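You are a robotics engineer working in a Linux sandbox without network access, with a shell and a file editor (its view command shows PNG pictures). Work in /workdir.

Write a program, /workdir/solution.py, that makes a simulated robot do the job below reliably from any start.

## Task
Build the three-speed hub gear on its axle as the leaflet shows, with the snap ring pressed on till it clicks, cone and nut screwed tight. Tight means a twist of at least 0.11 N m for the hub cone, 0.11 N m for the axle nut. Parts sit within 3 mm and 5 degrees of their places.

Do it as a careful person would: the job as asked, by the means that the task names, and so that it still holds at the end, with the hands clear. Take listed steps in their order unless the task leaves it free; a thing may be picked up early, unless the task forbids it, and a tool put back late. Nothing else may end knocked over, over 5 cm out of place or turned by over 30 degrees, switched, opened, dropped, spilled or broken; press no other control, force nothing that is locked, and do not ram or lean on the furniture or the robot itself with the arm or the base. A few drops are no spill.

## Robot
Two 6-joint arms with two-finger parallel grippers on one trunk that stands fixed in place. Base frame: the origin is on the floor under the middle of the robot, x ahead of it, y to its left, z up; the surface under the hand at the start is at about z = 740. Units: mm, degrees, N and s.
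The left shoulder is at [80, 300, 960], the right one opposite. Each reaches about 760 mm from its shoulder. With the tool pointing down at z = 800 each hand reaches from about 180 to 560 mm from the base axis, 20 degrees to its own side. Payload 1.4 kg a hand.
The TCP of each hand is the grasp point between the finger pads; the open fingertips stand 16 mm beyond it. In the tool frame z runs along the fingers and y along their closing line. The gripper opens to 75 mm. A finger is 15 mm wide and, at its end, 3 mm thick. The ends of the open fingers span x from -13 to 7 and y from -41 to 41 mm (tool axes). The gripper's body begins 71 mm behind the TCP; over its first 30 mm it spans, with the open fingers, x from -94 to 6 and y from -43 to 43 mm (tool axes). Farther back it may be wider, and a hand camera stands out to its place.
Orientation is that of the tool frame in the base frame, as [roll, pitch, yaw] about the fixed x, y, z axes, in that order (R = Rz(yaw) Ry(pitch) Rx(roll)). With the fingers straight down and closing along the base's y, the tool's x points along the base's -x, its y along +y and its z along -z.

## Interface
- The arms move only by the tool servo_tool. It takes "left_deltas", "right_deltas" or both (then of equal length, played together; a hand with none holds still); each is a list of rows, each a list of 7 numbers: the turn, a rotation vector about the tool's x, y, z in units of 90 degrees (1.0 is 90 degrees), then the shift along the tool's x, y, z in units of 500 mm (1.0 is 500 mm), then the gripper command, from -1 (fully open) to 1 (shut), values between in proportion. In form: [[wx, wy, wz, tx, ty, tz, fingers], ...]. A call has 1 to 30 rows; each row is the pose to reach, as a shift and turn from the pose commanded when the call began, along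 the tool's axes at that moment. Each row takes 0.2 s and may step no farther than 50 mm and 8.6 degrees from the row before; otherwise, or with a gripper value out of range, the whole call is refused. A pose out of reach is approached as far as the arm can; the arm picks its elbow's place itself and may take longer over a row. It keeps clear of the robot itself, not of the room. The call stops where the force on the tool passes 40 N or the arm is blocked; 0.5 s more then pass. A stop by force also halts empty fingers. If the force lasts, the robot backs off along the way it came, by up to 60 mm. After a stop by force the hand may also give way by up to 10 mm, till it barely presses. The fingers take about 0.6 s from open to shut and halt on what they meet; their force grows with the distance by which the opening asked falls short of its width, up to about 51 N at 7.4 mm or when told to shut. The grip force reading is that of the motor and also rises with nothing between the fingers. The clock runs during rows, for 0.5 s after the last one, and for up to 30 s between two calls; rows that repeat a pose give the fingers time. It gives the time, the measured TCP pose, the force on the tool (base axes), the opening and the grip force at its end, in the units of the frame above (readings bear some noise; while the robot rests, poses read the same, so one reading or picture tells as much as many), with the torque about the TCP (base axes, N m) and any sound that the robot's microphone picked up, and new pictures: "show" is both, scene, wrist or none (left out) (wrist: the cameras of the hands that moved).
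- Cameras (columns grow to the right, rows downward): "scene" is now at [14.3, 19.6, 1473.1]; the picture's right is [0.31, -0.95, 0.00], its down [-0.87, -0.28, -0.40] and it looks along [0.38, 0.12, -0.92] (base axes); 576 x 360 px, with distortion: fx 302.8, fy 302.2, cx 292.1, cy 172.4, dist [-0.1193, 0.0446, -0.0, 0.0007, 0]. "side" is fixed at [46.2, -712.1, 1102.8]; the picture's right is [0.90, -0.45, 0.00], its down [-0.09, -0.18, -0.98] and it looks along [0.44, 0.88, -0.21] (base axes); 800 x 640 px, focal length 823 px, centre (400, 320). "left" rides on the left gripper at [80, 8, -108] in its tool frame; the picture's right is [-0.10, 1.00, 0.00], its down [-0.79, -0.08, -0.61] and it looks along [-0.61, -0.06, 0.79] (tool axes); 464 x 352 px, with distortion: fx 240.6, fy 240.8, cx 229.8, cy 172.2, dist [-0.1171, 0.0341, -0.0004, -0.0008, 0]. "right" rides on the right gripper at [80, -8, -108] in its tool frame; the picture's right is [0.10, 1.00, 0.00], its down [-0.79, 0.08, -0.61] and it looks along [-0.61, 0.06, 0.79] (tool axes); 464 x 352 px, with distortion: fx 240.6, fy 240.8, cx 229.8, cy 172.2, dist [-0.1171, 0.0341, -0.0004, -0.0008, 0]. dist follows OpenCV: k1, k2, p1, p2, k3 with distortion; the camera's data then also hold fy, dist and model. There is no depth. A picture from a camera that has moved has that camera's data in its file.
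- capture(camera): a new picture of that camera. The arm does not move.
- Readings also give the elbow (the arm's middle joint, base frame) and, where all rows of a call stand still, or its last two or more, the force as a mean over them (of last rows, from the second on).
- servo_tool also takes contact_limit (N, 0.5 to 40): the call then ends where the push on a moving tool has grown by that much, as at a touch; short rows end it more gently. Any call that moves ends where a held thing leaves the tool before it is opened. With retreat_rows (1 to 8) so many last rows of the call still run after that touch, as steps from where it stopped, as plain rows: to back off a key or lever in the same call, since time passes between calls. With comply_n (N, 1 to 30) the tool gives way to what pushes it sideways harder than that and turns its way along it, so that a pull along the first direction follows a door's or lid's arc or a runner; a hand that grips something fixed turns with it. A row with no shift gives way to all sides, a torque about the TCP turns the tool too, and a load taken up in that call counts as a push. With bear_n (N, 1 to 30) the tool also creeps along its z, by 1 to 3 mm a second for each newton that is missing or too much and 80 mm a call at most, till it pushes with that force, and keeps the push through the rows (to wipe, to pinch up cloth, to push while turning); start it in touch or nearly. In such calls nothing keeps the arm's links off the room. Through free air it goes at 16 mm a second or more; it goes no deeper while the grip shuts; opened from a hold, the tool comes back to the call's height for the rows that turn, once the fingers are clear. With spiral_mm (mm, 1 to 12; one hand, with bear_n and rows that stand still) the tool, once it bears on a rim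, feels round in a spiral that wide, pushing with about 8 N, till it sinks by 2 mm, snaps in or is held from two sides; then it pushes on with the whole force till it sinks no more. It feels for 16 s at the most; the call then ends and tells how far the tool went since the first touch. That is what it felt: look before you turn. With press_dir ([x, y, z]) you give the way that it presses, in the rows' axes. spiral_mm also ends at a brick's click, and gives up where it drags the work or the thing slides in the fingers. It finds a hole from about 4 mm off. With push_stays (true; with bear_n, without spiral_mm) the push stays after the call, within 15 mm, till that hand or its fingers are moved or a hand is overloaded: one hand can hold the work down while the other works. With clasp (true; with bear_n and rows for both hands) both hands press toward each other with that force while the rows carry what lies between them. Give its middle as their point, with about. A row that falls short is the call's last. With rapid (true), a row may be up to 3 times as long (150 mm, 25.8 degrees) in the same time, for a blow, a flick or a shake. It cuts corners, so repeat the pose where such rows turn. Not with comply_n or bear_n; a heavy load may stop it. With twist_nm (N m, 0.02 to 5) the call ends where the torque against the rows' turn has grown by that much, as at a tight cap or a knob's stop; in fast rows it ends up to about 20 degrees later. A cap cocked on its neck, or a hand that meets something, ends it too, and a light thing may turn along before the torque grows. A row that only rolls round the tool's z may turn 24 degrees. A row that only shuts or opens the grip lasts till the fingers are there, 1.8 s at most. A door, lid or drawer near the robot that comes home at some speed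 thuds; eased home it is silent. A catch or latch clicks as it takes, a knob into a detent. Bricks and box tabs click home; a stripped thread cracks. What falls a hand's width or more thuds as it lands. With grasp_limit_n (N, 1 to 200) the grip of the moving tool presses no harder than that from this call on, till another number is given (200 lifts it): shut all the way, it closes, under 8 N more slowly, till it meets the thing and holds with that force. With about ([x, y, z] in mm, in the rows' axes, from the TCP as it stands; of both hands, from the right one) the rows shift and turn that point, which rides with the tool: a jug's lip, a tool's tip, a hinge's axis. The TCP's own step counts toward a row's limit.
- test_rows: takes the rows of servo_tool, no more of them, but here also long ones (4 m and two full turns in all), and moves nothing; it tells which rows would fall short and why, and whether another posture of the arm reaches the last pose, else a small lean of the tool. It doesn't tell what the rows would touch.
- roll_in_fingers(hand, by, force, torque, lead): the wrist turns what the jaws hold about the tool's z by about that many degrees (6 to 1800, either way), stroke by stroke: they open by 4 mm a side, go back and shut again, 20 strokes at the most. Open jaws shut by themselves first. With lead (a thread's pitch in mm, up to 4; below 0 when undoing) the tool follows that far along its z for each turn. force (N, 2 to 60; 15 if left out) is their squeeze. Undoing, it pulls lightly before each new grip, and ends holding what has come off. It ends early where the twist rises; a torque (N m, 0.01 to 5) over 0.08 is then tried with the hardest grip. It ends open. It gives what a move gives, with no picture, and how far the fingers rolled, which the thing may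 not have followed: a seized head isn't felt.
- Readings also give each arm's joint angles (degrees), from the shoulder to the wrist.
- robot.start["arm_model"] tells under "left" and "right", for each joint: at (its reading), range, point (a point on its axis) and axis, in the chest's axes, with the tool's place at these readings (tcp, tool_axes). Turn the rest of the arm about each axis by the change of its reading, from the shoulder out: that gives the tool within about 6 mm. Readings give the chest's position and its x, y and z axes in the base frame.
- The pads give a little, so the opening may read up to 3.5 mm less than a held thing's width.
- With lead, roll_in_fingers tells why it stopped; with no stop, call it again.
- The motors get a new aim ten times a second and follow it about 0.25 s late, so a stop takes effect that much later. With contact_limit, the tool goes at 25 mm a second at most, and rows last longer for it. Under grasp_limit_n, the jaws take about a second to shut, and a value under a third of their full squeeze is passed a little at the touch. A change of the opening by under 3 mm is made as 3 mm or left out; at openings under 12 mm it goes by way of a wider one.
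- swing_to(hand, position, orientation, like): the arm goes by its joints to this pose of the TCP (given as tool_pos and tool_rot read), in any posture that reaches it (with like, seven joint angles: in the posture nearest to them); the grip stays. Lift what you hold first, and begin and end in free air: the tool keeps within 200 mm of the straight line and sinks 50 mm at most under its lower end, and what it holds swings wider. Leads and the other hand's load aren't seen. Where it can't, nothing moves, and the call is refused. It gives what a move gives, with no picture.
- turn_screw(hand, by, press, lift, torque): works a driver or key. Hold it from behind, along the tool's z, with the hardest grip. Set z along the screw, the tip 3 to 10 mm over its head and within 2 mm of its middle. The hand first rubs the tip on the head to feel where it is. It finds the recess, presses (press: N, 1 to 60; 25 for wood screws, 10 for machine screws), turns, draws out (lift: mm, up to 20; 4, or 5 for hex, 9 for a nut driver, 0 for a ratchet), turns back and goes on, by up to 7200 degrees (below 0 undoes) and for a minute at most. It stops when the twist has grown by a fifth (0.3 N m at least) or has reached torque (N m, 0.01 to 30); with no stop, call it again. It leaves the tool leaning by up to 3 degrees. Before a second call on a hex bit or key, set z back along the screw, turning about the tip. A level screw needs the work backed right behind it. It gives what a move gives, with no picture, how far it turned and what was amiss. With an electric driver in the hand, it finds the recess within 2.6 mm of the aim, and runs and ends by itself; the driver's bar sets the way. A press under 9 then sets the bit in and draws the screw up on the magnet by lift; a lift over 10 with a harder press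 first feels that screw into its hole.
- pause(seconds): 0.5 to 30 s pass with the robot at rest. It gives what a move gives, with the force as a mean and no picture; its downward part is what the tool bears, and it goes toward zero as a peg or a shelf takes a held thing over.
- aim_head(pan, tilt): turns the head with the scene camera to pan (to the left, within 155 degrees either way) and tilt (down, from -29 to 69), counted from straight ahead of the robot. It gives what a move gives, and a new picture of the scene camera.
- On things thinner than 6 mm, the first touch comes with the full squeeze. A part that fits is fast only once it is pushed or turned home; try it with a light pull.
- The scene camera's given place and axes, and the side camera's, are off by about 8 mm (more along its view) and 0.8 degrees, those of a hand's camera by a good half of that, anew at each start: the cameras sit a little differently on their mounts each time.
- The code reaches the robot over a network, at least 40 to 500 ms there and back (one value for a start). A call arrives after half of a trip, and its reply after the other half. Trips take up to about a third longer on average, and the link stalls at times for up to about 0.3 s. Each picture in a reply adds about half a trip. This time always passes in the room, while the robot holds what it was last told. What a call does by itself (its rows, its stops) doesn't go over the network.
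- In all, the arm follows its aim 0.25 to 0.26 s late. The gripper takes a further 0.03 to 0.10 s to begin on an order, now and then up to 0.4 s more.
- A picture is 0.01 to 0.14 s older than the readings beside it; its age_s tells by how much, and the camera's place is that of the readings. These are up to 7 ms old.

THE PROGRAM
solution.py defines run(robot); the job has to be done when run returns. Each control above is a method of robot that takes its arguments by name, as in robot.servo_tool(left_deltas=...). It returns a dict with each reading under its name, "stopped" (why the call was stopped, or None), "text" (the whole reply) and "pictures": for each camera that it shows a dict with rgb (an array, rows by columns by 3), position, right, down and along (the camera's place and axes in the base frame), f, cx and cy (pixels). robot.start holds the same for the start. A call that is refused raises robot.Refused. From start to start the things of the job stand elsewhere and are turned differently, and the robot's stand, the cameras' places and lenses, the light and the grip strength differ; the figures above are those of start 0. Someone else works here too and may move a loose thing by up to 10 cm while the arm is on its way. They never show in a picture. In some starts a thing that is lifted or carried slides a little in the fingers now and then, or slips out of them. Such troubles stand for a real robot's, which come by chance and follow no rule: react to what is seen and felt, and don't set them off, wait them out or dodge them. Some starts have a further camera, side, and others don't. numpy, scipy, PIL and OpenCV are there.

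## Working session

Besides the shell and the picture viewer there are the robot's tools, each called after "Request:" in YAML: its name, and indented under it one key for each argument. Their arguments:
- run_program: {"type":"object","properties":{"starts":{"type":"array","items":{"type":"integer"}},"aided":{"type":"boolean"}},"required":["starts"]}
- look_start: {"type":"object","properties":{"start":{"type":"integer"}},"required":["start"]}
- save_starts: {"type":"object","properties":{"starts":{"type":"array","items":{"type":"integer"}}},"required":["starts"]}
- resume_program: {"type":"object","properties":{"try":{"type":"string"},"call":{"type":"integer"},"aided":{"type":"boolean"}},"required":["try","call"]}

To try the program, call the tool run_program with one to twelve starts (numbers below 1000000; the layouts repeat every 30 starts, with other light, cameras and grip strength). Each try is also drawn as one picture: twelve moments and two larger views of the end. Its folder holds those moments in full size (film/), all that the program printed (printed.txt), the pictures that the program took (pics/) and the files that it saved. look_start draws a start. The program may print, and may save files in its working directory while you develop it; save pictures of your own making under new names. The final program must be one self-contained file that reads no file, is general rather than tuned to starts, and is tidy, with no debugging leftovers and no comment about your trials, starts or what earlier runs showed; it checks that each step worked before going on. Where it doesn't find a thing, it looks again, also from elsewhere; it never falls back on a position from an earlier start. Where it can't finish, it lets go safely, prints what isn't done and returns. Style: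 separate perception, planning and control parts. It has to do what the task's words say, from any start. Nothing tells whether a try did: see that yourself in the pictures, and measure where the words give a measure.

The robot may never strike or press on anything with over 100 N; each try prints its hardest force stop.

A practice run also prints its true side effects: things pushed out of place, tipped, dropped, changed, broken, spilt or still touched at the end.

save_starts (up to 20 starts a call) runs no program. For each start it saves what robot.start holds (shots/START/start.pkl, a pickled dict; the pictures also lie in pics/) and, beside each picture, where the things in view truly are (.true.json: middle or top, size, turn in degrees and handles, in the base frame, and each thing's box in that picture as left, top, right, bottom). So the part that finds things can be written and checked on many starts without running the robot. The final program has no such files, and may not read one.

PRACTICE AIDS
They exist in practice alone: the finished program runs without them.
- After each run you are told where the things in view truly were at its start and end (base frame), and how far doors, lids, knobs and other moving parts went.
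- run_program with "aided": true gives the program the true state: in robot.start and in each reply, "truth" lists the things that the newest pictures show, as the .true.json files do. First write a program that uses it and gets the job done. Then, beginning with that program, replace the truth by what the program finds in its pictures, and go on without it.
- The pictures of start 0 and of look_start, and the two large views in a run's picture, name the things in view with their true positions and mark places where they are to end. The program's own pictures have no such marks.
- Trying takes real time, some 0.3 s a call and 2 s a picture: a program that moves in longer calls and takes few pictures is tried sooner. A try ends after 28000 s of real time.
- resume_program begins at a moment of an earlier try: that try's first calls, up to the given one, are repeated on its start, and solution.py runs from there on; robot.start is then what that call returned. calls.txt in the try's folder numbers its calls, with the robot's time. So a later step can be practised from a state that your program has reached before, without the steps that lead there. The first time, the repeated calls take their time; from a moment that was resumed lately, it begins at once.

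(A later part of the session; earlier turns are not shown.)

```bash
cd /workdir; cat src/48_survey.py
```

```text
class Part:
    """A part on the bench. While it is at its place on the tray, home is its pose there; it is doubted once it was missed."""

    def __init__(self, kind, pose, home=None):
        self.kind, self.pose, self.home = kind, pose, home
        self.carrier = self.site = None
        self.doubted = self.secured = False

    @property
    def middle(self):
        return apply(self.pose, UP * self.kind.height / 2)

    @property
    def body(self):
        return self.kind.shape, self.pose

    @property
    def carriers(self):
        return [] if self.carrier is None else [self.carrier, *self.carrier.carriers]

    @property
    def seated(self):
        step = self.site.step
        return abs(self.pose[2, 3] - TABLE - step.height + step.drop) < 1.6 and tilt_of(self.pose) < 4.5

    @property
    def lying(self):
        return bool(tilt_of(self.pose) > 45)


def laid(kind, spot, azimuth):
    """The pose of a part that lies on a spot with its top toward the azimuth."""
    return upright(spot, azimuth + 90) @ frame(UP * LYING[kind], rot((90, 0, 0))) @ frame(-UP * kind.height / 2)


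def settled(kind, pose):
    """The pose in which a part comes to rest that is let go on the bench."""
    spot = np.r_[apply(pose, UP * kind.height / 2)[:2], TABLE]
    return upright(spot, yaw_of(pose)) if tilt_of(pose) < 45 else laid(kind, spot, heading(pose[:3, 2]))


def resting_poses(kind, spot):
    """The ways in which a part may rest on a spot."""
    poses = [upright(spot, yaw) for yaw in np.arange(0, kind.period if kind.period and not kind.marks else 1, 7 if kind.flat else 22.5)]
    return poses + [laid(kind, spot, azimuth) for azimuth in np.arange(0, 180, 22.5) if kind in LYING]


def colour_match(colour, contrast):
    """How well (0 to 1) the mean tints of a patch suit a colour."""
    red, blue, light = contrast
    margins = {BRASS: [-0.22 - blue], BLUE: [blue - red - 0.2],
               DARK: [-0.3 - light, 0.24 - blue + red, blue + 0.2], SILVER: [light + 0.45, 0.24 - blue + red, blue + 0.15]}
    return float(np.clip(0.65 + 4 * min(margins[colour]), 0.1, 1))


class Backdrop:
    """A view in which the bench, the bare tray and the fixture's base count as background."""

    def __init__(self, view, fixture, tray, known):
        self.view = view
        self.foreign = np.clip(2.2 * stands_out(view.contrast) - 0.8, 0, 1)
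        self.free = view.clear & ~silhouette(view, [*known, (FIXTURE_FITTINGS, fixture), (TRAY_FITTINGS, tray)], 3)
        for base, scale in ((TRAY, tray), (0.25, 0.5, 1.1)), ((FIXTURE_BASE, fixture), (0.3, 0.3, 1.4)):
            cover = silhouette(view, [base], 1) & self.free
            if cover.sum() > 100:
                usual = np.median(view.contrast[cover], axis=0)
                unlike = np.clip(2 * np.linalg.norm((view.contrast - usual) / scale, axis=2) - 1, 0, 1)
                self.foreign = np.where(cover, np.minimum(unlike, self.foreign), self.foreign)
                self.free &= ~cover | (cv2.erode(np.uint8(cover), np.ones((5, 5))) > 0) | (view.contrast[..., 2] < -0.8)

    def shows(self, point, free=None):
        pixel = self.view.project(point)[0]
        return (self.view.inside(pixel, 8) and sample(np.uint8(self.free if free is None else free) * 255, pixel + ngon(4, 6)[None]).mean() > 110
                and not PEDESTAL.hides(point[None], self.view.pose[:3, 3], 5)[0])

    def likeness(self, kind, pose):
        """How well (0 to 1) a part explains the patch that it covers."""
        left, top = np.maximum(self.view.project(pose[:3, 3])[0].astype(int) - 110, 0)
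        window = np.s_[top:top + 220, left:left + 220]
        inside = np.float32(silhouette(self.view, [(kind.shape, pose)])[window])
        near = (cv2.dilate(inside, np.ones((7, 7))) > 0) & self.free[window]
        if (inside * near).sum() < max(4, 0.5 * inside.sum()):
            return 0.0
        seen, expected = self.foreign[window][near], cv2.GaussianBlur(inside, (0, 0), 0.7)[near]
        missing = np.maximum(expected - seen, 0).sum() * (0.25 if kind.colour == SILVER else 1)
        shared = np.minimum(seen, expected)
        overlap = shared.sum() / (seen.sum() + missing + 1e-6)
        tint = shared ** 3 @ self.view.contrast[window][near] / ((shared ** 3).sum() + 1e-6)
        return overlap ** 2 * colour_match(kind.colour, tint)

    def patches(self):
        """The small foreign patches: their middle pixels, their widths as angles, and their tints."""
        for pixels in blobs((self.foreign > 0.6) & self.free, 7):
            ground = self.view.on_level(pixels, TABLE)
            ahead = ground.mean(0) - self.view.pose[:3, 3]
            depth, width = np.ptp(ground @ rot(UP * heading(ahead)), axis=0)[:2]
            if width < 90 and depth < 150 and norm(ahead) < 640:
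                yield pixels.mean(0), width / norm(ahead), self.view.contrast[pixels[:, 1], pixels[:, 0]].mean(0)


def support(spot, fixture, tray):
    """The height of what a part on the spot would stand on."""
    for shape, pose, height in (TRAY, tray, 20), (TRAY, tray, 16), (TRAY, tray, 10), (FIXTURE_BASE, fixture, 7.25):
        point = np.r_[apply(inv(pose), spot)[:2], height - 0.5]
        if shape.hides(point[None], point + 100 * UP + 1e-3, 0)[0]:
            return TABLE + height
    return TABLE


def spots(kind, patches, fixture, tray):
    """Where patches of a kind's size and colour lie on the bench."""
    seeds = []
    for view, (pixel, angle, tint) in patches:
        level = support(view.on_level(pixel, TABLE + 9 + kind.shows_at)[0], fixture, tray)
        spot = view.on_level(pixel, level + kind.shows_at)[0]
        distance = norm(spot - view.pose[:3, 3])
        if -5 - 0.3 * kind.radius < angle * distance / 2 - kind.radius < 6 and colour_match(kind.colour, tint) > 0.25:
            seeds.append([*spot[:2], level, 1 / distance])
    seeds = np.reshape(seeds, (-1, 4))
    while len(seeds):
        close = np.linalg.norm(seeds[:, None, :2] - seeds[:, :2], axis=2) < 9 + 0.4 * kind.radius
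        members = close[np.argmax(close @ seeds[:, 3])]
        yield np.median(seeds[members, :3], axis=0)
        seeds = seeds[~members]


def identify(kind, spot, backdrops):
    """How well a part of the kind, resting near the spot, suits the nearest views, and that part."""
    backdrops = sorted(backdrops, key=lambda one: norm(one.view.pose[:3, 3] - spot))
    near = list(itertools.islice((one for one in backdrops if one.shows(spot + kind.shows_at * UP)), 4))
    if not near:
        return 0.0, None
    poses = resting_poses(kind, spot)
    spans = [(6 + 0.2 * kind.radius) * one.view.focal[0] / norm(one.view.pose[:3, 3] - spot) for one in near]
    shifts = [[match(one.view, kind.shape, pose, span, step=1) for one, span in zip(near, spans)] for pose in poses]
    best = np.argmax([sum(merit for _, merit in one) for one in shifts])
    scores, places = [], []
    for one, (shift, _) in zip(near, shifts[best]):
        one.view.slack, start = 0.01, slid(one.view, poses[best], shift)
        found = fit(kind.shape, start, spread((2, 2, 0.1), (0.1, 0.1, 8), start), [one.view], reaches=(2, 2))
        scores.append(one.likeness(kind, found.pose) * found.score)
        places.append(found.pose[:3, 3])
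    pose = frame(np.average(places, 0, np.square(scores) + 1e-9), poses[best][:3, :3])
    return sum(sorted(scores)[-3:]) / (min(3, len(scores)) + 0.3), Part(kind, pose)


def scour(kind, backdrops, tray, known):
    """The part on the tray whose edges show best, with its score: for those that take on the wood's colour."""
    best, steps, others = (0.0, None), np.arange(-13.1, 14, 1.75), [(TRAY, tray), *known]
    offsets, pedestals = np.array(list(itertools.product(steps, steps, [0]))), cKDTree([pose[:2, 3] for one, pose in ON_TRAY if one.flat])
    for middle in itertools.product(range(-62, 80, 28), range(-112, 113, 28)):
        cells = offsets + (*middle, 16 if middle[0] < -48 else 10)
        from_edges = np.min([82 - np.abs(cells[:, 0]), 120 - np.abs(cells[:, 1]), np.abs(np.abs(cells[:, 0] + 62) - 14)], axis=0)
        free = (from_edges > 7 * (kind is PIN)) & (pedestals.query(cells[:, :2])[0] > 8 + kind.radius / 2)
        cells = apply(tray, cells)
        spot = cells.mean(0)
        backdrops = sorted(backdrops, key=lambda one: norm(one.view.pose[:3, 3] - spot))
        near = list(itertools.islice((one.view for one in backdrops if one.shows(spot, one.view.clear)), 4))
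        for pose in resting_poses(kind, spot)[kind is PIN:] * (len(near) > 1):
            full = 0.3 * len(kind.shape.edges(np.array([200, 0, 200]))[0])
            merit = free * sum(merits(view, kind.shape, pose, view.project(cells) - view.project(spot), others, full) for view in near)
            best = max(best, (merit.max() / (len(near) + 0.5) * (0.5 if kind is PIN else 0.8), Part(kind, shifted(pose, cells[merit.argmax()] - spot))), key=lambda one: one[0])
    return best


def within_reach(point):
    return min(norm(point[:2] - (60, side)) for side in (300, -300)) < 720 and abs(point[1]) < 680


def find_parts(views, kinds, fixture, tray, known):
    """Guesses at where parts of the kinds are, each with its score."""
    backdrops = [Backdrop(view, fixture, tray, known) for view in views]
    patches = [(one.view, patch) for one in backdrops for patch in one.patches()]
    guesses = [identify(kind, spot, backdrops) for kind in kinds for spot in spots(kind, patches, fixture, tray) if within_reach(spot)]
    guesses += [scour(kind, backdrops, tray, known) for kind in kinds if kind in (PIN, RACE)]
    return [(score * np.interp(norm((part.pose - fixture)[:2, 3]), (460, 560), (1, 0.3)), part) for score, part in guesses if part]


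def choose_parts(guesses, wanted):
    """The likeliest guesses that do not overlap, as many of each kind as are wanted."""
    chosen = []
    for score, part in sorted(guesses, key=lambda guess: -guess[0]):
        if (score > 0.08 and sum(other.kind is part.kind for other in chosen) < wanted[part.kind] and
                all(norm((part.middle - other.middle)[:2]) > 0.7 * (part.kind.radius + other.kind.radius) for other in chosen)):
            note("stock", part.kind.name, score, part.middle, part.lying, yaw_of(part.pose))
            chosen.append(part)
            yield score, part


def find_clutter(views, known):
    """Points on the outside of whatever else stands on the bench, and the cells that lie well within the bare bench."""
    foreign = [(stands_out(view.contrast) > 0.5) & ~silhouette(view, known, 5) for view in views]
    votes, seen = Grid.votes(views, foreign, TABLE)
    bench = cv2.morphologyEx(np.uint8(seen - votes > 0.7 * seen + 0.4), cv2.MORPH_OPEN, np.ones((7, 7)))
    standing = cv2.fillConvexPoly(np.zeros_like(bench), cv2.convexHull(cv2.findNonZero(bench)), 1)
    standing = cv2.erode(standing, np.ones((7, 7)), borderValue=0) & np.uint8(votes > 0.9)
    points = []
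    for z in np.arange(TABLE + 4, TABLE + 260, 10):
        votes, seen = Grid.votes(views, foreign, z) if z < TABLE + 160 else (votes, seen)
        above = cv2.morphologyEx(standing & np.uint8(seen - votes < 0.6 + 0.1 * seen), cv2.MORPH_OPEN, np.ones((2, 2)))
        outside = (standing > cv2.erode(above, np.ones((3, 3)))) & (z > TABLE + 4)
        points.append(np.c_[Grid.CELLS[outside], np.full(outside.sum(), z)])
        standing = above
    return np.concatenate(points), Grid.CELLS[::7, ::7][cv2.erode(bench, np.ones((21, 21)))[::7, ::7] > 0]


class Bench:
    """What is known of the things on the bench."""

    def __init__(self, calibration):
        self.calibration = calibration
        self.fixture, self.tray = calibration.places[FIXTURE], calibration.places[TRAY]
        self.on_tray = [Part(kind, self.tray @ pose, pose) for kind, pose in ON_TRAY]
        self.loose, self.built = [], [Part(AXLE, self.fixture)]
        self.clutter, self.bare, self.sought_in_vain = np.zeros((0, 3)), np.zeros((0, 2)), []

    @property
    def axle(self):
        return self.fixture[:3, 3]

    def bodies(self, without=()):
        return [(TRAY, self.tray)] + [part.body for part in self.on_tray + self.loose + self.built if part not in without]

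    def riders(self, carrier):
        """The parts that turn with a part on the axle."""
        return [part for part in self.built if carrier in part.carriers]

    def move(self, part, pose):
        motion = pose @ inv(part.pose)
        for one in part, *self.riders(part):
            one.pose = motion @ one.pose

    def sites(self, step):
        """The places of a step that are still empty."""
        sites = [Site(step, carrier, offset) for carrier in self.built if carrier.kind is step.carrier for offset in step.offsets]
        return [site for site in sites if all(norm((part.pose - site.seat())[:2, 3]) > 8 for part in self.built if part.kind is step.kind)]

    def build_in(self, part):
        site = part.site
        part.carrier = site.carrier if site.step.eccentric or site.step.period else None
        self.built.append(part)

    def true_up(self):
        """Sets the parts that sit in holes or slots exactly into them, so that errors do not add up."""
        for part in self.built[1:]:
            if part.site.step.eccentric:
                part.pose = part.site.seat(yaw_of(part.pose))

    @property
    def missing(self):
        """The parts of which it is not known where they are."""
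        return PARTS_LIST - collections.Counter(part.kind for part in self.on_tray + self.loose + self.built if not part.doubted)

    def tray_shape(self, spacing):
        return loaded_tray([(part.kind, part.home) for part in self.on_tray], spacing)

    def follow_tray(self, views):
        """Finds the tray anew, should it have been moved."""
        tray = find_tray(views, self.tray_shape(2.5))
        if norm(untwist(inv(self.tray) @ tray) * (1, 1, 1, 0, 0, 2)) > 6:
            self.tray = tray
            for part in self.on_tray:
                part.doubted = False
        for part in self.on_tray:
            part.pose = self.tray @ part.home

    def levels_under(self, part):
        """The heights of what lies under a part and close beside it."""
        offsets = np.r_[ngon(part.kind.radius + 4, 8), [(0, 0)]]
        return {support(part.middle + (*offset, 0), self.fixture, self.tray) for offset in offsets}

    def holds_up(self, points):
        """Whether the tray or the fixture keeps any of the points from getting down to its place."""
        return any(support(point, self.fixture, self.tray) > point[2] + 0.5 for point in points)

    def may_lean(self, part):
        return part.kind.flat and part.home is None and len(self.levels_under(part)) > 1

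    def lose(self, part, pose):
        """Takes a guess at where a part has come down that slipped from the fingers at about this pose."""
        if part.site and norm((pose - part.site.seat())[:2, 3]) < 8:
            part.pose = part.site.seat(yaw_of(part.pose))
            return self.build_in(part)
        if part.site or norm((pose - part.pose)[:2, 3]) > 20:
            part.pose = settled(part.kind, pose)
        part.doubted = True
        self.loose.append(part)

    def misses(self, part):
        """How often such a part was sought there in vain."""
        return sum(kind is part.kind and norm((middle - part.middle)[:2]) < 10 for kind, middle in self.sought_in_vain)

    def take_stock(self, views):
        """Finds the missing parts, and the clutter. A part that was missed once or twice may yet be where it was."""
        wanted, missed = self.missing, [part for part in self.on_tray + self.loose if part.doubted]
        self.on_tray, self.loose = ([part for part in parts if not part.doubted] for parts in (self.on_tray, self.loose))
        self.sought_in_vain += [(part.kind, part.middle) for part in missed]
        found = find_parts(views, wanted, self.fixture, self.tray, [part.body for part in self.on_tray + self.loose + self.built[1:]])
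        guesses = [(score * 0.6 ** self.misses(part), part) for score, part in found]
        guesses += [(0.09, Part(part.kind, part.pose)) for part in missed if self.misses(part) < 3]
        for score, part in choose_parts(guesses, wanted):
            if score > 0.2:
                self.clutter = self.clutter[np.linalg.norm((self.clutter - part.middle)[:, :2], axis=1) > part.kind.radius + 20]
            home = next((one.home for one in missed if one.kind is part.kind and norm((one.middle - part.middle)[:2]) < 10), None)
            if home is None or part.lying or self.misses(part) > 1:
                self.loose.append(part)
            else:
                self.on_tray.append(Part(part.kind, self.tray @ home, home))
        self.find_clutter(views)

    def find_clutter(self, views):
        """Adds what else the views show on the bench to the clutter."""
        clutter, self.bare = find_clutter(views, self.bodies())
        self.clutter = np.unique(np.r_[self.clutter, clutter], axis=0)
```

```bash
cd /workdir; cat src/50_planning.py
```

```text
# ---------------------------------------------------------------------------
# Planning: grasps, clear ways and places to watch from
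# ---------------------------------------------------------------------------

Grip = collections.namedtuple("Grip", "width tip pitch force")
Grip.__doc__ = "Width between the pads, height of the fingertips on the part, the pitch that suits best, and the squeeze."
GRIPS = {CAGE: Grip(47.2, 10, 47, 45), PIN: Grip(5, 19, 44, 35), PINION: Grip(14.8, 1.5, 36, 45),
         PLATE: Grip(44, 0, 36, 45), CLUTCH: Grip(15, 8, 28, 45), GEAR_RING: Grip(56, 24, 32, 50),
         SPRING: Grip(14, 8, 28, 45), PAWL: Grip(12, 8, 44, 40), BALL_RING: Grip(58, 8, 28, 50),
         DRIVER: Grip(35.2, 17, 28, 45), SPROCKET: Grip(58, -2, 20, 45), SNAP_RING: Grip(43.9, 1, 20, 45),
         RACE: Grip(23.6, 1.2, 24, 35), CONE: Grip(24.8, 4, 20, 45), NUT: Grip(17, 2.5, 20, 45)}
HOVER = 45.0
GAP_AT_AXLE, GRAZING = 0.5, -1.0
STEEP, TIPPING, TIPPED = (20, 10, 30, 0, 38, -10, 42, 45, 48, -20, 52, -30), -34, 47


def grasp(part, azimuth, pitch):
    """The tool pose at which the fingertips pinch a part; one that lies is taken near its top if it is to be stood up."""
    kind, R = part.kind, leaning(UP, azimuth, pitch)[:3, :3]
    point = part.pose[:3, 3] + UP * max(GRIPS[kind].tip, 0.8 if part.pose[2, 3] < TABLE + 15 else -9)
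    if part.lying:
        toward_top = max(kind.height / 10, GRIPS[kind].tip - kind.height / 2)
        point = part.middle + direction(azimuth) * toward_top * (pitch == TIPPING) - UP * min(LYING[kind] + 0.3, 5)
    share, tips = np.clip(0.5 + pitch / 60, 0.1, 0.9), FINGERTIP @ R.T
    return frame(point - np.r_[(share * tips[0] + (1 - share) * tips[1])[:2], tips[:, 2].min()], R)


def grasp_azimuths(part, pitch, anyhow=False):
    """The azimuths from which the fingers close squarely on a part; anyhow adds those at which it turns to suit them."""
    if part.lying:
        step = 180 if part.kind is not PAWL else 360 if pitch == TIPPING else 90
        square = heading(part.pose[:3, 2]) + np.arange(0, 359.9, step)
        return np.add.outer(square, (0, -15, 15, -28, 28) if anyhow else 0).ravel()
    if anyhow and part.kind is PAWL:
        return yaw_of(part.pose) + np.add.outer((0, 180), (98, 106, 0, -18, 18, -35, 35)).ravel()
    teeth = 13 if part.pose[2, 3] < TABLE + 15 else 26
    step, phase = {PAWL: (180, 98), NUT: (60, 0), SPROCKET: (360 / teeth, 7)}.get(part.kind, (12, -yaw_of(part.pose)))
    azimuths = yaw_of(part.pose) + phase + np.arange(0, 359.9, step)
    return azimuths[np.abs(np.sin(np.radians(azimuths - heading(part.pose[:3, 2])))) * tilt_of(part.pose) < 7]


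def twist_in_grip(part, tool):
    """By how many degrees the closing fingers turn a part about the vertical."""
    if part.lying:
        return wrap(azimuth_of(tool) - heading(part.pose[:3, 2]), 90 if part.kind is PAWL else 180)
    return wrap(azimuth_of(tool) - yaw_of(part.pose), 90) if part.kind is PAWL else 0.0


def hold_of(part, tool):
    """A part's pose in the tool frame once the fingers have shut on it."""
    turn = wrap(azimuth_of(tool) - heading(part.pose[:3, 2])) if part.lying and part.kind is not PAWL else twist_in_grip(part, tool)
    hold = inv(tool) @ turned(part.pose, UP * turn, part.middle)
    return shifted(hold, (0, -apply(hold, UP * part.kind.height / 2)[1], 0))


def width_in(kind, hold):
    """The width of a held part between the pads."""
    return (12, 5, 14)[np.argmax(np.abs(hold[1, :3]))] if kind is PAWL else GRIPS[kind].width


@functools.lru_cache(maxsize=None)
def hand_planes(opening):
    """The bounding planes of the hand's bodies, those of all but the fingers with an allowance."""
    solids = [planes + (0, 0, 0, -3 * (corners[:, 2].min() < -100)) for planes, corners in hand_shape(opening).solids]
    return np.concatenate(solids), np.cumsum([0] + [len(planes) for planes in solids[:-1]])


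class Room:
    """The free space round one hand."""

    def __init__(self, bodies, points=()):
        self.points = np.concatenate([apply(pose, shape.cloud) for shape, pose in bodies] + list(points))
        self.tree = cKDTree(self.points)

    def clearance(self, tool, opening, load=None):
        """About how far (up to 30 mm) the hand, and the load that it holds, keep from everything."""
        planes, starts = hand_planes(round(opening))
        near = self.points[self.tree.query_ball_point(apply(tool, (0, 0, -95)), 165)]
        gap = min(30, apply(tool, np.concatenate(hand_shape(round(opening)).hulls[6:]))[:, 2].min() - TABLE - 3)
        if len(near):
            near = apply(inv(tool), near)
            near = near[(np.abs(near[:, 1]) < 92) & (near[:, 2] < 47)]
            gap = np.maximum.reduceat(near @ planes[:, :3].T + planes[:, 3], starts, axis=1).min(initial=gap)
        if load is not None:
            gap = min(gap, self.tree.query(apply(tool, load), distance_upper_bound=30)[0].min())
        return gap


def arm_cloud(arm, joints=None):
    """Points on the hand and the forearm, grown a little."""
    frames = arm.chain.frames((arm.posture.joints if joints is None else joints) + arm.body.errors[:6])
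    links = [a + np.outer(np.linspace(0, 1, 8), b - a) for a, b in zip(frames[1:4, :3, 3], frames[2:5, :3, 3])]
    around = np.r_[np.eye(3), -np.eye(3)] * 45
    hand = hand_shape(round(arm.opening / 25) * 25).cloud
    outward = (hand - hand.mean(0)) / np.linalg.norm(hand - hand.mean(0), axis=1)[:, None]
    return np.r_[apply(frames[6], hand + 10 * outward), (np.concatenate(links)[:, None] + around).reshape(-1, 3)]


Way = collections.namedtuple("Way", "arm pick place opening anyhow beyond", defaults=(False, 0))
Way.__doc__ = "The tool poses that take a part and set it down; beyond is how far past its middle the fingers pinch it."


class Planner:
    """Chooses how to take a part and how to bring it to its place."""

    def __init__(self, bench, arms):
        self.bench, self.arms, self.tried = bench, arms, []

    def room(self, without=(), other=None):
        return Room([KEEP_OUT] + self.bench.bodies(without),
                    [self.bench.clutter] + ([] if other is None else [arm_cloud(other)]))

    @staticmethod
    def reaches(arm, tool, margin=4):
        joints = arm.body.joints(tool)
        return arm.chain.margin(joints) > margin and joints[2] > 2.5 * margin + 5 and all(np.abs(joints - one).max() > 2.5 * margin for one in arm.barred)

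    def highest(self, arm, tool, rise):
        """The tool pose raised by so much, or as far as the arm reaches."""
        heights = np.linspace(0, rise, math.ceil(rise / 5) + 1)[1:] if rise > 0 else []
        return raised(tool, max(itertools.takewhile(lambda height: self.reaches(arm, raised(tool, height), 2), heights), default=0))

    def leeway(self, arm, room, tool, opening, rise):
        """How far the hand keeps from everything as it comes straight down to the pose from so high above it."""
        least = 30 if all(self.reaches(arm, raised(tool, height)) for height in (0, rise)) else -30
        for height in 0, 8, 18, 30, rise:
            if least > -2:
                least = min(least, room.clearance(raised(tool, height), opening) - 0.04 * height)
        return least

    @staticmethod
    def strain(arm, tool):
        """A cost for poses at which the arm is nearly stretched."""
        return 0.5 * max(0, 45 - arm.body.joints(tool)[2])

    @staticmethod
    def askew(arm, tool):
        """By how many degrees the hand points away from straight out."""
        return wrap(azimuth_of(tool) - heading(tool[:3, 3] - arm.chain.base))

    def picks(self, part, pitches, anyhow=False):
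        """All grasps on a part that an arm reaches, each with its cost."""
        for arm, pitch in itertools.product(self.arms, pitches):
            for tool in (grasp(part, azimuth, pitch) for azimuth in grasp_azimuths(part, pitch, anyhow)):
                if abs(self.askew(arm, tool)) < (105 if anyhow else 75) and self.reaches(arm, tool):
                    yield (abs(pitch - pitches[0]) + 0.12 * abs(self.askew(arm, tool)) + abs(twist_in_grip(part, tool))
                           + 0.3 * self.strain(arm, tool) + 25 * self.drawbacks(part, tool)), arm, tool

    def drawbacks(self, part, tool):
        """Counts the like grasps that were tried in vain, and the heights of the hand at which the stack hides the part."""
        count = sum(norm(untwist(inv(tool) @ one)) < 20 for one in self.tried)
        if 15 < norm((part.middle - self.bench.axle)[:2]) < 100:
            for eye in apply(tool, CAMERA) + np.outer((0, HOVER), UP):
                count += any(one.kind.shape.hides(apply(inv(one.pose), part.middle[None]), apply(inv(one.pose), eye), 3)[0] for one in self.bench.built)
        return count

    def placings(self, arm, site, hold):
        """The tool poses that seat a held part, each with its cost, the handiest first."""
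        found = []
        for yaw in np.arange(0, 359.9, site.step.period or 8):
            seat = site.seat(yaw)
            tool = seat @ inv(hold)
            askew, aside = abs(self.askew(arm, tool)), site.step.eccentric * abs(wrap(azimuth_of(tool) - heading(self.bench.axle - seat[:3, 3])))
            if askew < 46 and aside < 21:
                found.append((0.2 * askew + 0.3 * aside + self.strain(arm, raised(tool, 20)), tool))
        return sorted(found, key=lambda one: one[0])

    def seats(self, arm, room, step, tool, gap=GAP_AT_AXLE):
        """Whether the hand can bring the part of a step down to the tool pose."""
        rise = max(step.entries) - step.height + (35 if step.eccentric else 10)
        return self.leeway(arm, room, tool, loose_for(step.kind), rise) > gap

    def placing(self, arm, room, site, hold, gaps=(GAP_AT_AXLE, GRAZING)):
        tools = [tool for _, tool in self.placings(arm, site, hold)]
        return next((tool for gap in gaps for tool in tools if self.seats(arm, room, site.step, tool, gap)), None)

    def presented(self, arm, site):
        """The site as it will be once its carrier is turned to face the arm."""
        if not site.step.eccentric:
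            return site
        axle, carrier = self.bench.axle, site.carrier
        turn = heading(arm.chain.base - axle) - heading(site.seat()[:3, 3] - axle)
        return site._replace(carrier=Part(carrier.kind, turned(carrier.pose, UP * turn, axle)))

    def way(self, part, site, without=()):
        """The handiest grasp that takes the part from where it is to the site; a pin, which does not stand, even if it lies."""
        if part.lying and part.kind is not PIN or self.bench.may_lean(part):
            return None
        root = site.movable[:1] * site.step.eccentric
        room, options = self.room([part, *without, *(self.bench.riders(root[0]) if root else ())]), []
        for cost, arm, pick in self.picks(part, [TIPPING] if part.lying else pitches_for(part.kind)):
            options += [(cost + more, arm, pick, place) for more, place in self.placings(arm, self.presented(arm, site), hold_of(part, pick))[:1]]
        for _, arm, pick, place in sorted(options, key=lambda option: option[0]):
            if self.leeway(arm, room, pick, wide_for(part.kind), HOVER) > 5 and self.seats(arm, room, site.step, place):
                return Way(arm, pick, place, wide_for(part.kind))
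        return None

    def set_downs(self, arm, part, hold, pitch):
        """The tool poses of a pitch that put a held part on a bare spot, the handiest first, and its poses there."""
        room, axle, bare = self.room([part]), self.bench.axle, self.bench.bare
        gaps = room.tree.query(np.c_[bare, np.full(len(bare), TABLE + 8)])[0] - part.kind.radius
        reaches = np.array([np.linalg.norm(bare - one.chain.base[:2], axis=1) for one in self.arms])
        handy = 310 if tilt_of(leaning((0, 0, 0), 0, pitch) @ hold) > 45 else 420
        costs = np.abs(reaches.min(0) - handy) + 0.4 * np.linalg.norm(bare - axle[:2], axis=1) - 3 * np.minimum(gaps, 60)
        spots = bare[[i for i in np.argsort(costs) if gaps[i] > 28]]
        while len(spots):
            spot, spots = spots[0], spots[np.linalg.norm(spots - spots[0], axis=1) > 50]
            for askew in 0, -30, 30, -60, 60, -90, 90:
                tool = leaning((0, 0, 0), heading(spot - arm.chain.base[:2]) + askew, pitch)
                corners = apply(tool @ hold, np.concatenate(part.kind.shape.hulls))
                tool = shifted(tool, np.r_[spot - corners.mean(0)[:2], TABLE - corners[:, 2].min()])
                if self.leeway(arm, room, tool, wide_for(part.kind), HOVER) > 3:
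                    yield tool, Part(part.kind, settled(part.kind, tool @ hold))

    def safe_picks(self, part, pitches, room, arms=None):
        """The grasps on a part that keep clear of everything else; those with little room to spare come last."""
        tight, wide = [], wide_for(part.kind)
        variants = [(wide, 0), (wide - 6, 0)] + [(wide - 6, beyond) for beyond in (3, -3, 5.5, -5.5) if part.kind is PAWL]
        for _, arm, square in sorted(self.picks(part, pitches, anyhow=True), key=lambda option: option[0]):
            for opening, beyond in variants * (arm in (arms or self.arms)):
                way = Way(arm, shifted(square, direction(azimuth_of(square)) * beyond), None, opening, True, beyond)
                leeway = self.leeway(arm, room, way.pick, opening, HOVER)
                if leeway > 5 and not beyond:
                    yield way
                    break
                if leeway > GRAZING and not self.bench.holds_up(apply(way.pick, np.concatenate(mirrored(FINGER_END, opening)))):
                    tight.append((min(leeway, 5) + opening / 4 - abs(beyond) / 4, way))
                if leeway < -8:
                    break
        yield from (way for _, way in sorted(tight, key=lambda option: -option[0]))

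    def detour(self, part, site=None):
        """A way to a bare spot, if possible one from which the part can go on to the site or be stood up."""
        def ready(moved):
            if moved.lying and (moved.kind is not PIN or site is None):
                return any(abs(twist_in_grip(moved, way.pick)) < 1 for way in self.safe_picks(moved, [TIPPING], room))
            if site is None:
                return any(itertools.islice(self.safe_picks(moved, STEEP[:1], self.later_room(part)), 1))
            return self.way(moved, site, [part])

        room, fallback = self.room([part]), None
        for pitches in ([TIPPING], STEEP)[not part.lying or part.kind is PIN:]:
            ways = [way for arm in self.arms for way in itertools.islice(self.safe_picks(part, pitches, room, [arm]), 1)]
            for way in sorted(ways, key=lambda way: -min(6, self.leeway(way.arm, room, way.pick, way.opening, HOVER)) + abs(pitch_of(way.pick) - pitches[0]) / 20):
                pitch = pitch_of(way.pick) if pitches is STEEP else TIPPED
                for place, moved in itertools.islice(self.set_downs(way.arm, part, hold_of(part, way.pick), pitch), 50):
                    if ready(moved):
                        return way._replace(place=place)
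                    fallback = fallback or way._replace(place=place)
        if fallback is None:
            raise Setback(f"there is no way to take the {part.kind.name}")
        return fallback

    def later_room(self, part):
        """The room round a part as it will be when its turn has come."""
        earlier = list(itertools.takewhile(lambda step: step.kind is not part.kind, LEAFLET))
        stack = [(step.kind.shape, upright((*self.bench.axle[:2], TABLE + step.height))) for step in earlier]
        gone = [one for one in self.bench.loose + self.bench.on_tray if any(step.kind is one.kind for step in earlier)]
        return Room([KEEP_OUT] + self.bench.bodies([part, *gone]) + stack, [self.bench.clutter])

    def endangered(self):
        """A loose part that can be taken now, but hardly once the stack has grown."""
        def leeway(part, room):
            way = next(self.safe_picks(part, STEEP, room), None)
            return -9 if way is None else self.leeway(way.arm, room, way.pick, way.opening, HOVER)

        near = (part for part in self.bench.loose if norm((part.middle - self.bench.axle)[:2]) < 170)
        return next((part for part in near if leeway(part, self.later_room(part)) < min(4, leeway(part, self.room([part])) - 2)), None)

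    def by_nearness(self):
        return sorted(self.arms, key=lambda arm: norm((arm.chain.base - self.bench.axle)[:2]))

    def on_axle(self, part, azimuth, pitch):
        """The tool pose that holds a part squarely on the axle."""
        return grasp(Part(part.kind, upright((*self.bench.axle[:2], part.pose[2, 3]))), azimuth, pitch)

    def stroke(self, arms, part, widest, spans):
        """An arm, a pitch and the bearings between which it can turn a part on the axle, by the first of the spans that fits."""
        room = self.room([part])

        @functools.lru_cache(maxsize=None)
        def ends(arm, pitch):
            def free(azimuth):
                return self.leeway(arm, room, self.on_axle(part, azimuth, pitch), wide_for(part.kind), 30) > GAP_AT_AXLE

            ahead = heading(self.bench.axle - arm.chain.base)
            return [[np.nan, *itertools.takewhile(free, ahead + side * np.arange(0, widest + 1, 5))][-1] for side in (-1, 1)]

        for span, arm, pitch in itertools.product(spans, arms, pitches_for(part.kind)):
            low, high = ends(arm, pitch)
            if high - low >= span - 1:
                return arm, pitch, low, high
        raise Setback(f"no hand can turn the {part.kind.name}")

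    def vantage(self, arm, joints):
        """The swivel (in joint readings) to a place beside a hovering hand, from where its camera gains depth."""
        room = self.room(other=arm.other)
        step = np.eye(6)[0] * np.degrees(10 / norm((arm.body.tool_at(joints)[:3, 3] - arm.chain.base)[:2]))

        def free(side):
            steps = (joints + side * k * step for k in range(1, 10))
            return len(list(itertools.takewhile(lambda q: room.clearance(arm.body.tool_at(q), 60) > 8, steps)))

        near = np.sign(arm.aim[0] - joints[0])
        side = max((near, -near), key=free)
        return side * free(side) * step

    def lifted(self, arm, joints):
        """Joint readings for a pose high above this one, drawn in as far as need be."""
        tool = arm.body.tool_at(joints)
        inward = -direction(heading(tool[:3, 3] - arm.chain.base))
        for back, steeper in sorted(itertools.product(range(-120, 241, 30), range(-30, 31, 10)), key=lambda x: abs(x[0]) + 3 * abs(x[1])):
            high = shifted(turned(tool, np.cross(UP, inward) * steeper, tool[:3, 3]), inward * back + UP * max(0, TABLE + 225 - tool[2, 3]))
            if self.reaches(arm, high):
                return arm.body.joints(high)
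        return joints

    def route(self, arm, goal, load=None):
        """Joint readings through which the arm swings to the goal clear of everything."""
        room, start = self.room([arm.load], arm.other), arm.aim

        def gap(joints):
            return room.clearance(arm.body.tool_at(joints), arm.opening, load)

        def worst(stops):
            """The least gap on the way; near the ends, where the hand has to be close to things, gaps count for more."""
            least = 20
            for a, b in zip(stops, stops[1:]):
                for q in np.linspace(a, b, math.ceil(np.abs(b - a).max() / 1.5) + 2)[1:-1]:
                    due = min(20, *(free + 0.5 * np.abs(q - end).max() for end, free in ends))
                    least = min(least, gap(q) + 20 - due)
                    if least < 10:
                        return least
            return least

        ends = [(start, gap(start) - 3), (goal, gap(goal) - 3)]
        up, over = self.lifted(arm, start), self.lifted(arm, goal)
        back = [np.r_[q[0], arm.rest[1:]] for q in (start, goal)]
        best = 10, None
        for vias in [], [up], [over], [up, over], [up, *back, over], [*back, over], [up, *back], back:
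            best = max(best, (worst([start, *vias, goal]), [*vias, goal]), key=lambda one: one[0])
            if best[0] >= 20:
                break
        if best[1] is None:
            raise Setback(f"the {arm.side} arm has no clear way")
        return best[1]

    def close_ups(self, arm):
        """Tool poses like those of the work, from which a hand sees the fixture or the tray."""
        room, fixture, tray = self.room(), self.bench.axle + 120 * UP, apply(self.bench.tray, (-30, 20, 95))
        for target, short, pitch, askew in ((tray, 40, 24, 0), (tray, 40, 44, 0), (fixture, 80, 45, -35), (fixture, 80, 25, -35),
                                            (fixture, 80, 25, 0), (fixture, 80, 45, 0), (fixture, 80, 45, 35), (fixture, 80, 25, 35)):
            azimuth = heading(target - arm.chain.base) + askew * -arm.sign
            tools = (leaning(target - direction(azimuth) * (short + back) + UP * rise, azimuth, pitch) for rise in (0, 30) for back in (0, 30, 60))
            yield from itertools.islice((tool for tool in tools if self.reaches(arm, tool, 8) and room.clearance(tool, arm.WIDE) > 25), 1)

    def lookout(self, arm, tools, points):
        """Joint readings from which the idle arm sees the points well while the other hand works at the tool poses."""
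        busy = [arm_cloud(arm.other, arm.other.body.joints(tool)) for tool in tools]
        room, target, options = Room([KEEP_OUT] + self.bench.bodies(), [self.bench.clutter] + busy), np.mean(points, 0), []
        ahead, working = heading(target - arm.chain.base), azimuth_of(tools[-1])
        for distance, swing, aside, down in itertools.product((190, 210, 230, 255, 285, 330, 420), range(-60, 61, 15), (-30, 0, 30), (22, 32)):
            across = abs(math.sin(math.radians(ahead + swing - working)))
            tool = leaning(target, ahead + swing + aside, 52.3 - down + (8 if aside else 20))
            eye = target - distance * (direction(ahead + swing) * math.cos(math.radians(down)) - UP * math.sin(math.radians(down)))
            options.append((min(across, 0.9) / (distance + 60) * (1 + abs(aside) / 200 + down / 400), shifted(tool, eye - (tool @ arm.body.mount)[:3, 3])))
        for _, tool in sorted(options, key=lambda option: -option[0]):
            if self.reaches(arm, tool) and room.clearance(tool, 0) > 20:
                eye = (tool @ arm.body.mount)[:3, 3]
                if not hand_shape(0, False).hides(apply(inv(tool), points), apply(inv(tool), eye), 3).any():
                    return arm.body.joints(tool)
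        raise Setback("there is no place to watch from")


def pitches_for(kind):
    best = GRIPS[kind].pitch
    return [best + change for change in (0, 3, -3, 6, -6, 10, -10, 14, 18, 22) if best + change <= 52]


def loose_for(kind):
    """The opening that lets a part go."""
    return max(13, GRIPS[kind].width + 7)


def wide_for(kind):
    """The opening with which the fingers come down round a part."""
    return min(Arm.WIDE, GRIPS[kind].width + 16)
```

```bash
cd /workdir; cat src/60_arm.py src/80_job.py
```

```text
# ---------------------------------------------------------------------------
# Control: one arm
# ---------------------------------------------------------------------------

class Setback(Exception):
    """A step did not go as planned; it may be tried again."""


def camera_pose(picture):
    axes = np.array([picture["right"], picture["down"], picture["along"]], float).T
    return frame(picture["position"], Rotation.from_matrix(axes).as_matrix())


class Arm:
    """Moves one hand to true poses, making up for the friction and the softness of its joints."""

    LOST_MOTION = np.array([0.03, 0.26, 0.02, 0.58, 0.45, 0.5]) + BACKLASH
    STIFFNESS = np.radians([250, 250, 300, 10, 10, 10])
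    WIDE = 75.0

    def __init__(self, robot, side):
        self.robot, self.side = robot, side
        self.sign = 1 if side == "left" else -1
        self.chain = Chain(robot.start["arm_model"][side], np.array(robot.start["chest position"]))
        self.reply = robot.start
        self.commanded = self.reading
        self.body = Body(self.chain, inv(self.reading) @ camera_pose(robot.start["pictures"][side]))
        self.aim, self.lead, self.trim = self.chain.joints(self.reading), np.zeros(6), np.zeros(6)
        self.play, self.barred = np.zeros(6), []
        self.asked_opening, self.heard = self.WIDE, ""
        self.other = self.load = self.hold = None
        self.rest = self.outlook(-20, 300, 975, 0)

    @property
    def reading(self):
        R = Rotation.from_euler("xyz", self.reply[self.side + "_tool_rot"], degrees=True).as_matrix()
        return frame(self.reply[self.side + "_tool_pos"], R)

    @property
    def posture(self):
        return Posture(self.chain.joints(self.reading), self.play)

    @property
    def tool(self):
        return self.body.tool(self.posture)

    @property
    def opening(self):
        return self.reply[self.side + "_opening"]

    @property
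    def gripping(self):
        return self.asked_opening == 0 and self.opening > 1.5

    @property
    def fell_short(self):
        return any(key.startswith(self.side + " hand") for key in self.reply)

    @property
    def clicked(self):
        return "snap" in self.heard or "click" in self.heard

    @property
    def stance(self):
        return Stance(self.body, self.posture, self.opening)

    def outlook(self, inward, reach, height, pitch, twisted=0):
        """Joint readings for a pose given by its bearing toward the other arm and its distance from the shoulder."""
        position = np.r_[self.chain.base[:2] + direction(-self.sign * inward)[:2] * reach, height]
        return self.chain.joints(leaning(position, -self.sign * (inward + twisted), pitch))

    def _take(self, reply):
        before = self.posture.joints
        self.reply = self.other.reply = reply
        self.heard += str(reply.get("heard", ""))
        self.play = np.clip(self.play + (self.posture.joints - before) / BACKLASH, -1, 1)
        return reply

    def look(self, still=False):
        if not still:
            self._take(self.robot.pause(seconds=0.5))
        picture = self.robot.capture(camera=self.side)["pictures"][self.side]
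        return HandView(picture, self.stance, self.other.stance)

    def reset(self, joints):
        """Swings to the joint readings through free air, which also makes the commanded pose known."""
        goal = self.chain.tool(joints)
        angles = Rotation.from_matrix(goal[:3, :3]).as_euler("xyz", degrees=True)
        try:
            self._take(self.robot.swing_to(hand=self.side, position=goal[:3, 3].tolist(), orientation=angles.tolist()))
        except self.robot.Refused:
            return
        self.commanded, self.aim, self.lead = goal, joints, np.zeros(6)
        self._check()

    def _check(self):
        """Raises a setback if the last move did not run to its end."""
        if self.reply["stopped"] or self.fell_short:
            self.commanded = self.reading
            self.aim, self.lead, self.trim = self.chain.joints(self.reading), np.zeros(6), np.zeros(6)
            raise Setback(f"the {self.side} arm stopped: {self.reply['stopped'] or 'out of reach'}")

    def _send(self, commands, **options):
        """Plays joint commands as rows."""
        poses = [self.commanded]
        for goal in map(self.chain.tool, commands):
            step = untwist(inv(poses[-1]) @ goal)
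            n, start = math.ceil(max(norm(step[:3]) / 45, norm(step[3:]) / 8, 1)), poses[-1]
            poses += [between(start, goal, (k + 1) / n) for k in range(n)]
        fingers = 1 - 2 * self.asked_opening / self.WIDE
        for first in range(1, len(poses), 30):
            chunk = poses[first:first + 30]
            steps = [untwist(inv(self.commanded) @ pose) for pose in chunk]
            rows = [[*(step[3:] / 90).tolist(), *(step[:3] / 500).tolist(), fingers] for step in steps]
            try:
                self._take(self.robot.servo_tool(**{self.side + "_deltas": rows}, show="none", **options))
            except self.robot.Refused as refusal:
                raise Setback(f"a move of the {self.side} arm was refused: {refusal}") from refusal
            self.commanded = chunk[-1]
            self._check()

    def follow(self, path, push=0.0, **options):
        """Runs through joint readings, one a row, and pushes down with so many newtons; it turns back where the way is barred."""
        commands, run, start = [], np.zeros(6), self.aim
        for joints, force in zip(path, np.broadcast_to(push, len(path))):
            step = joints + self.trim - self.aim
            self.lead = np.clip(self.lead + 8 * step, -self.LOST_MOTION, self.LOST_MOTION)
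            self.aim, run = joints + self.trim, np.where(step * run < 0, step, run + step)
            commands.append(self.aim + self.lead + self.chain.torques(joints, -force * UP) / self.STIFFNESS)
        try:
            self._send(commands, **options)
        except Setback:
            if self.fell_short:
                self.barred.append(self.aim)
                self._send([*commands[:np.argmin(np.abs(commands - self.aim).max(1))][::-1], start])
                self.aim = start
            raise
        self.play = np.where(np.abs(run) > 0.8, np.sign(run), self.play)

    def swing(self, *stops):
        """Moves by the joints through the stops, easing in and out."""
        stops = np.array([self.aim - self.trim, *stops])
        self.trim = self.trim * (self.load is not None) * (0, 0, 0, 1, 0, 0)
        way = np.r_[0, np.cumsum(np.abs(np.diff(stops, axis=0)).max(1) + 1e-6)]
        parts = eased(math.ceil(way[-1] / 5) + 2) * way[-1]
        self.follow(np.array([np.interp(parts, way, joint) for joint in stops.T]).T)

    @property
    def goal(self):
        """The true pose that the tool was last sent to."""
        return self.body.tool_at(self.aim - self.trim)

    def trace(self, poses, push=0.0, **options):
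        """Runs through true tool poses, one a row."""
        path = [self.body.joints(pose) for pose in poses]
        if path[-1][2] < 6 or self.chain.margin(path[-1]) < 0:
            raise Setback(f"the {self.side} arm does not reach")
        self.follow(path, push, **options)

    def glide(self, goal, speed=60.0, **options):
        """Moves the tool along a straight line, at so many millimetres a second."""
        start = self.goal
        step = untwist(inv(start) @ goal)
        n = math.ceil(max(norm(step[:3]) / (0.2 * speed), norm(step[3:]) / 4)) + 1
        self.trace([between(start, goal, part) for part in eased(n)], **options)

    def learn(self, share=0.7):
        """Takes a share of what the joints fall short of their aim in free air into the trim."""
        change = share * (self.aim - self.trim - self.body.joints(self.tool))
        self.trim = np.clip(self.trim + change, -4, 4)

    def settle(self, goal, within=1.0, tries=2, speed=60.0):
        """Glides to a pose in free air and trims the joints till the readings agree."""
        self.glide(goal, speed)
        for _ in range(tries):
            if norm(apply(self.tool, FINGERTIP[0]) - apply(goal, FINGERTIP[0])) < within:
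                break
            self.learn()
            self.trace([goal] * 2)

    def grip(self, opening, **options):
        self.asked_opening = float(np.clip(opening, 0, self.WIDE))
        self._send([self.chain.joints(self.commanded)] * 3, **options)


def eased(n):
    parts = np.arange(1, n + 1) / n
    return parts - 0.7 * np.sin(2 * np.pi * parts) / (2 * np.pi)


# ---------------------------------------------------------------------------
# Control: the job
# ---------------------------------------------------------------------------

class Job:
    """Works through the leaflet, and gets over setbacks on the way."""

    def __init__(self, hands):
        self.hands = hands
        self.failures = self.shifts = 0

    @property
    def holder(self):
        return next((arm for arm in self.hands.arms if arm.load is not None), None)

    def done(self, step):
        bench = self.hands.bench
        return bench is not None and sum(part.secured for part in bench.built if part.kind is step.kind) == PARTS_LIST[step.kind]

    def advance(self, step):
        """Does the next thing that the step needs."""
        hands, newest = self.hands, self.hands.bench.built[-1]
        if self.holder and self.holder.load.kind is not step.kind:
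            hands.put_aside(self.holder)
        elif self.holder:
            hands.seat(self.holder, step)
        elif newest.kind is step.kind and not newest.secured:
            hands.revisit(newest)
        elif step is LEAFLET[0] and hands.bench.missing and hands.sweeps < 3:
            hands.look_round()
        elif step is LEAFLET[0] and self.shifts < 4 and (part := hands.planner.endangered()):
            self.shifts += 1
            hands.shift(part)
        else:
            hands.fetch(step)

    def recover(self):
        """Frees the hands; sets down a part that keeps failing, and looks for those that are missing."""
        for arm in sorted(self.hands.arms, key=lambda arm: arm.load is None):
            self.hands.back_out(arm)
        if self.holder:
            if self.failures % 2 == 0:
                self.hands.put_aside(self.holder)
        elif self.hands.bench.missing or self.failures % 3 == 0:
            self.hands.look_round()

    def carry_out(self, step):
        upset, fitted = False, -1
        for _ in range(60):
            if self.done(step):
                return
            if fitted < (secured := sum(part.secured for part in self.hands.bench.built)):
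                fitted, self.failures = secured, 0
            try:
                if upset:
                    self.recover()
                    checkpoint(f"recovered{Dev.calls}")
                upset = False
                self.advance(step)
            except Setback as setback:
                note("SETBACK", str(setback))
                checkpoint(f"setback{Dev.calls}")
                upset, self.failures = True, self.failures + 1
                if self.failures > 7:
                    break
        raise Setback(f"the {step.kind.name} could not be fitted")

    def begin(self):
        for _ in range(3):
            try:
                return self.hands.get_acquainted()
            except Setback as setback:
                note("SETBACK", str(setback))
        raise Setback("the fixture or the tray was not found")

    def clear_away(self):
        """Sets down what a hand still holds, and draws both hands back."""
        for _ in range(4 * (self.hands.bench is not None)):
            with contextlib.suppress(Setback):
                for arm in self.hands.arms:
                    self.hands.back_out(arm)
                if self.holder:
                    self.hands.put_aside(self.holder)
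                for arm in self.hands.arms:
                    self.hands.retire(arm)
                return


def run(robot):
    job = Job(Hands(robot))
    try:
        job.begin()
        for step in LEAFLET:
            job.carry_out(step)
    except Setback as setback:
        print(f"Stopped: {setback}.")
    job.clear_away()
    left = [step.kind.name for step in LEAFLET if not job.done(step)]
    print(f"Not fitted: {', '.join(left)}." if left else "The hub gear is built.")
```

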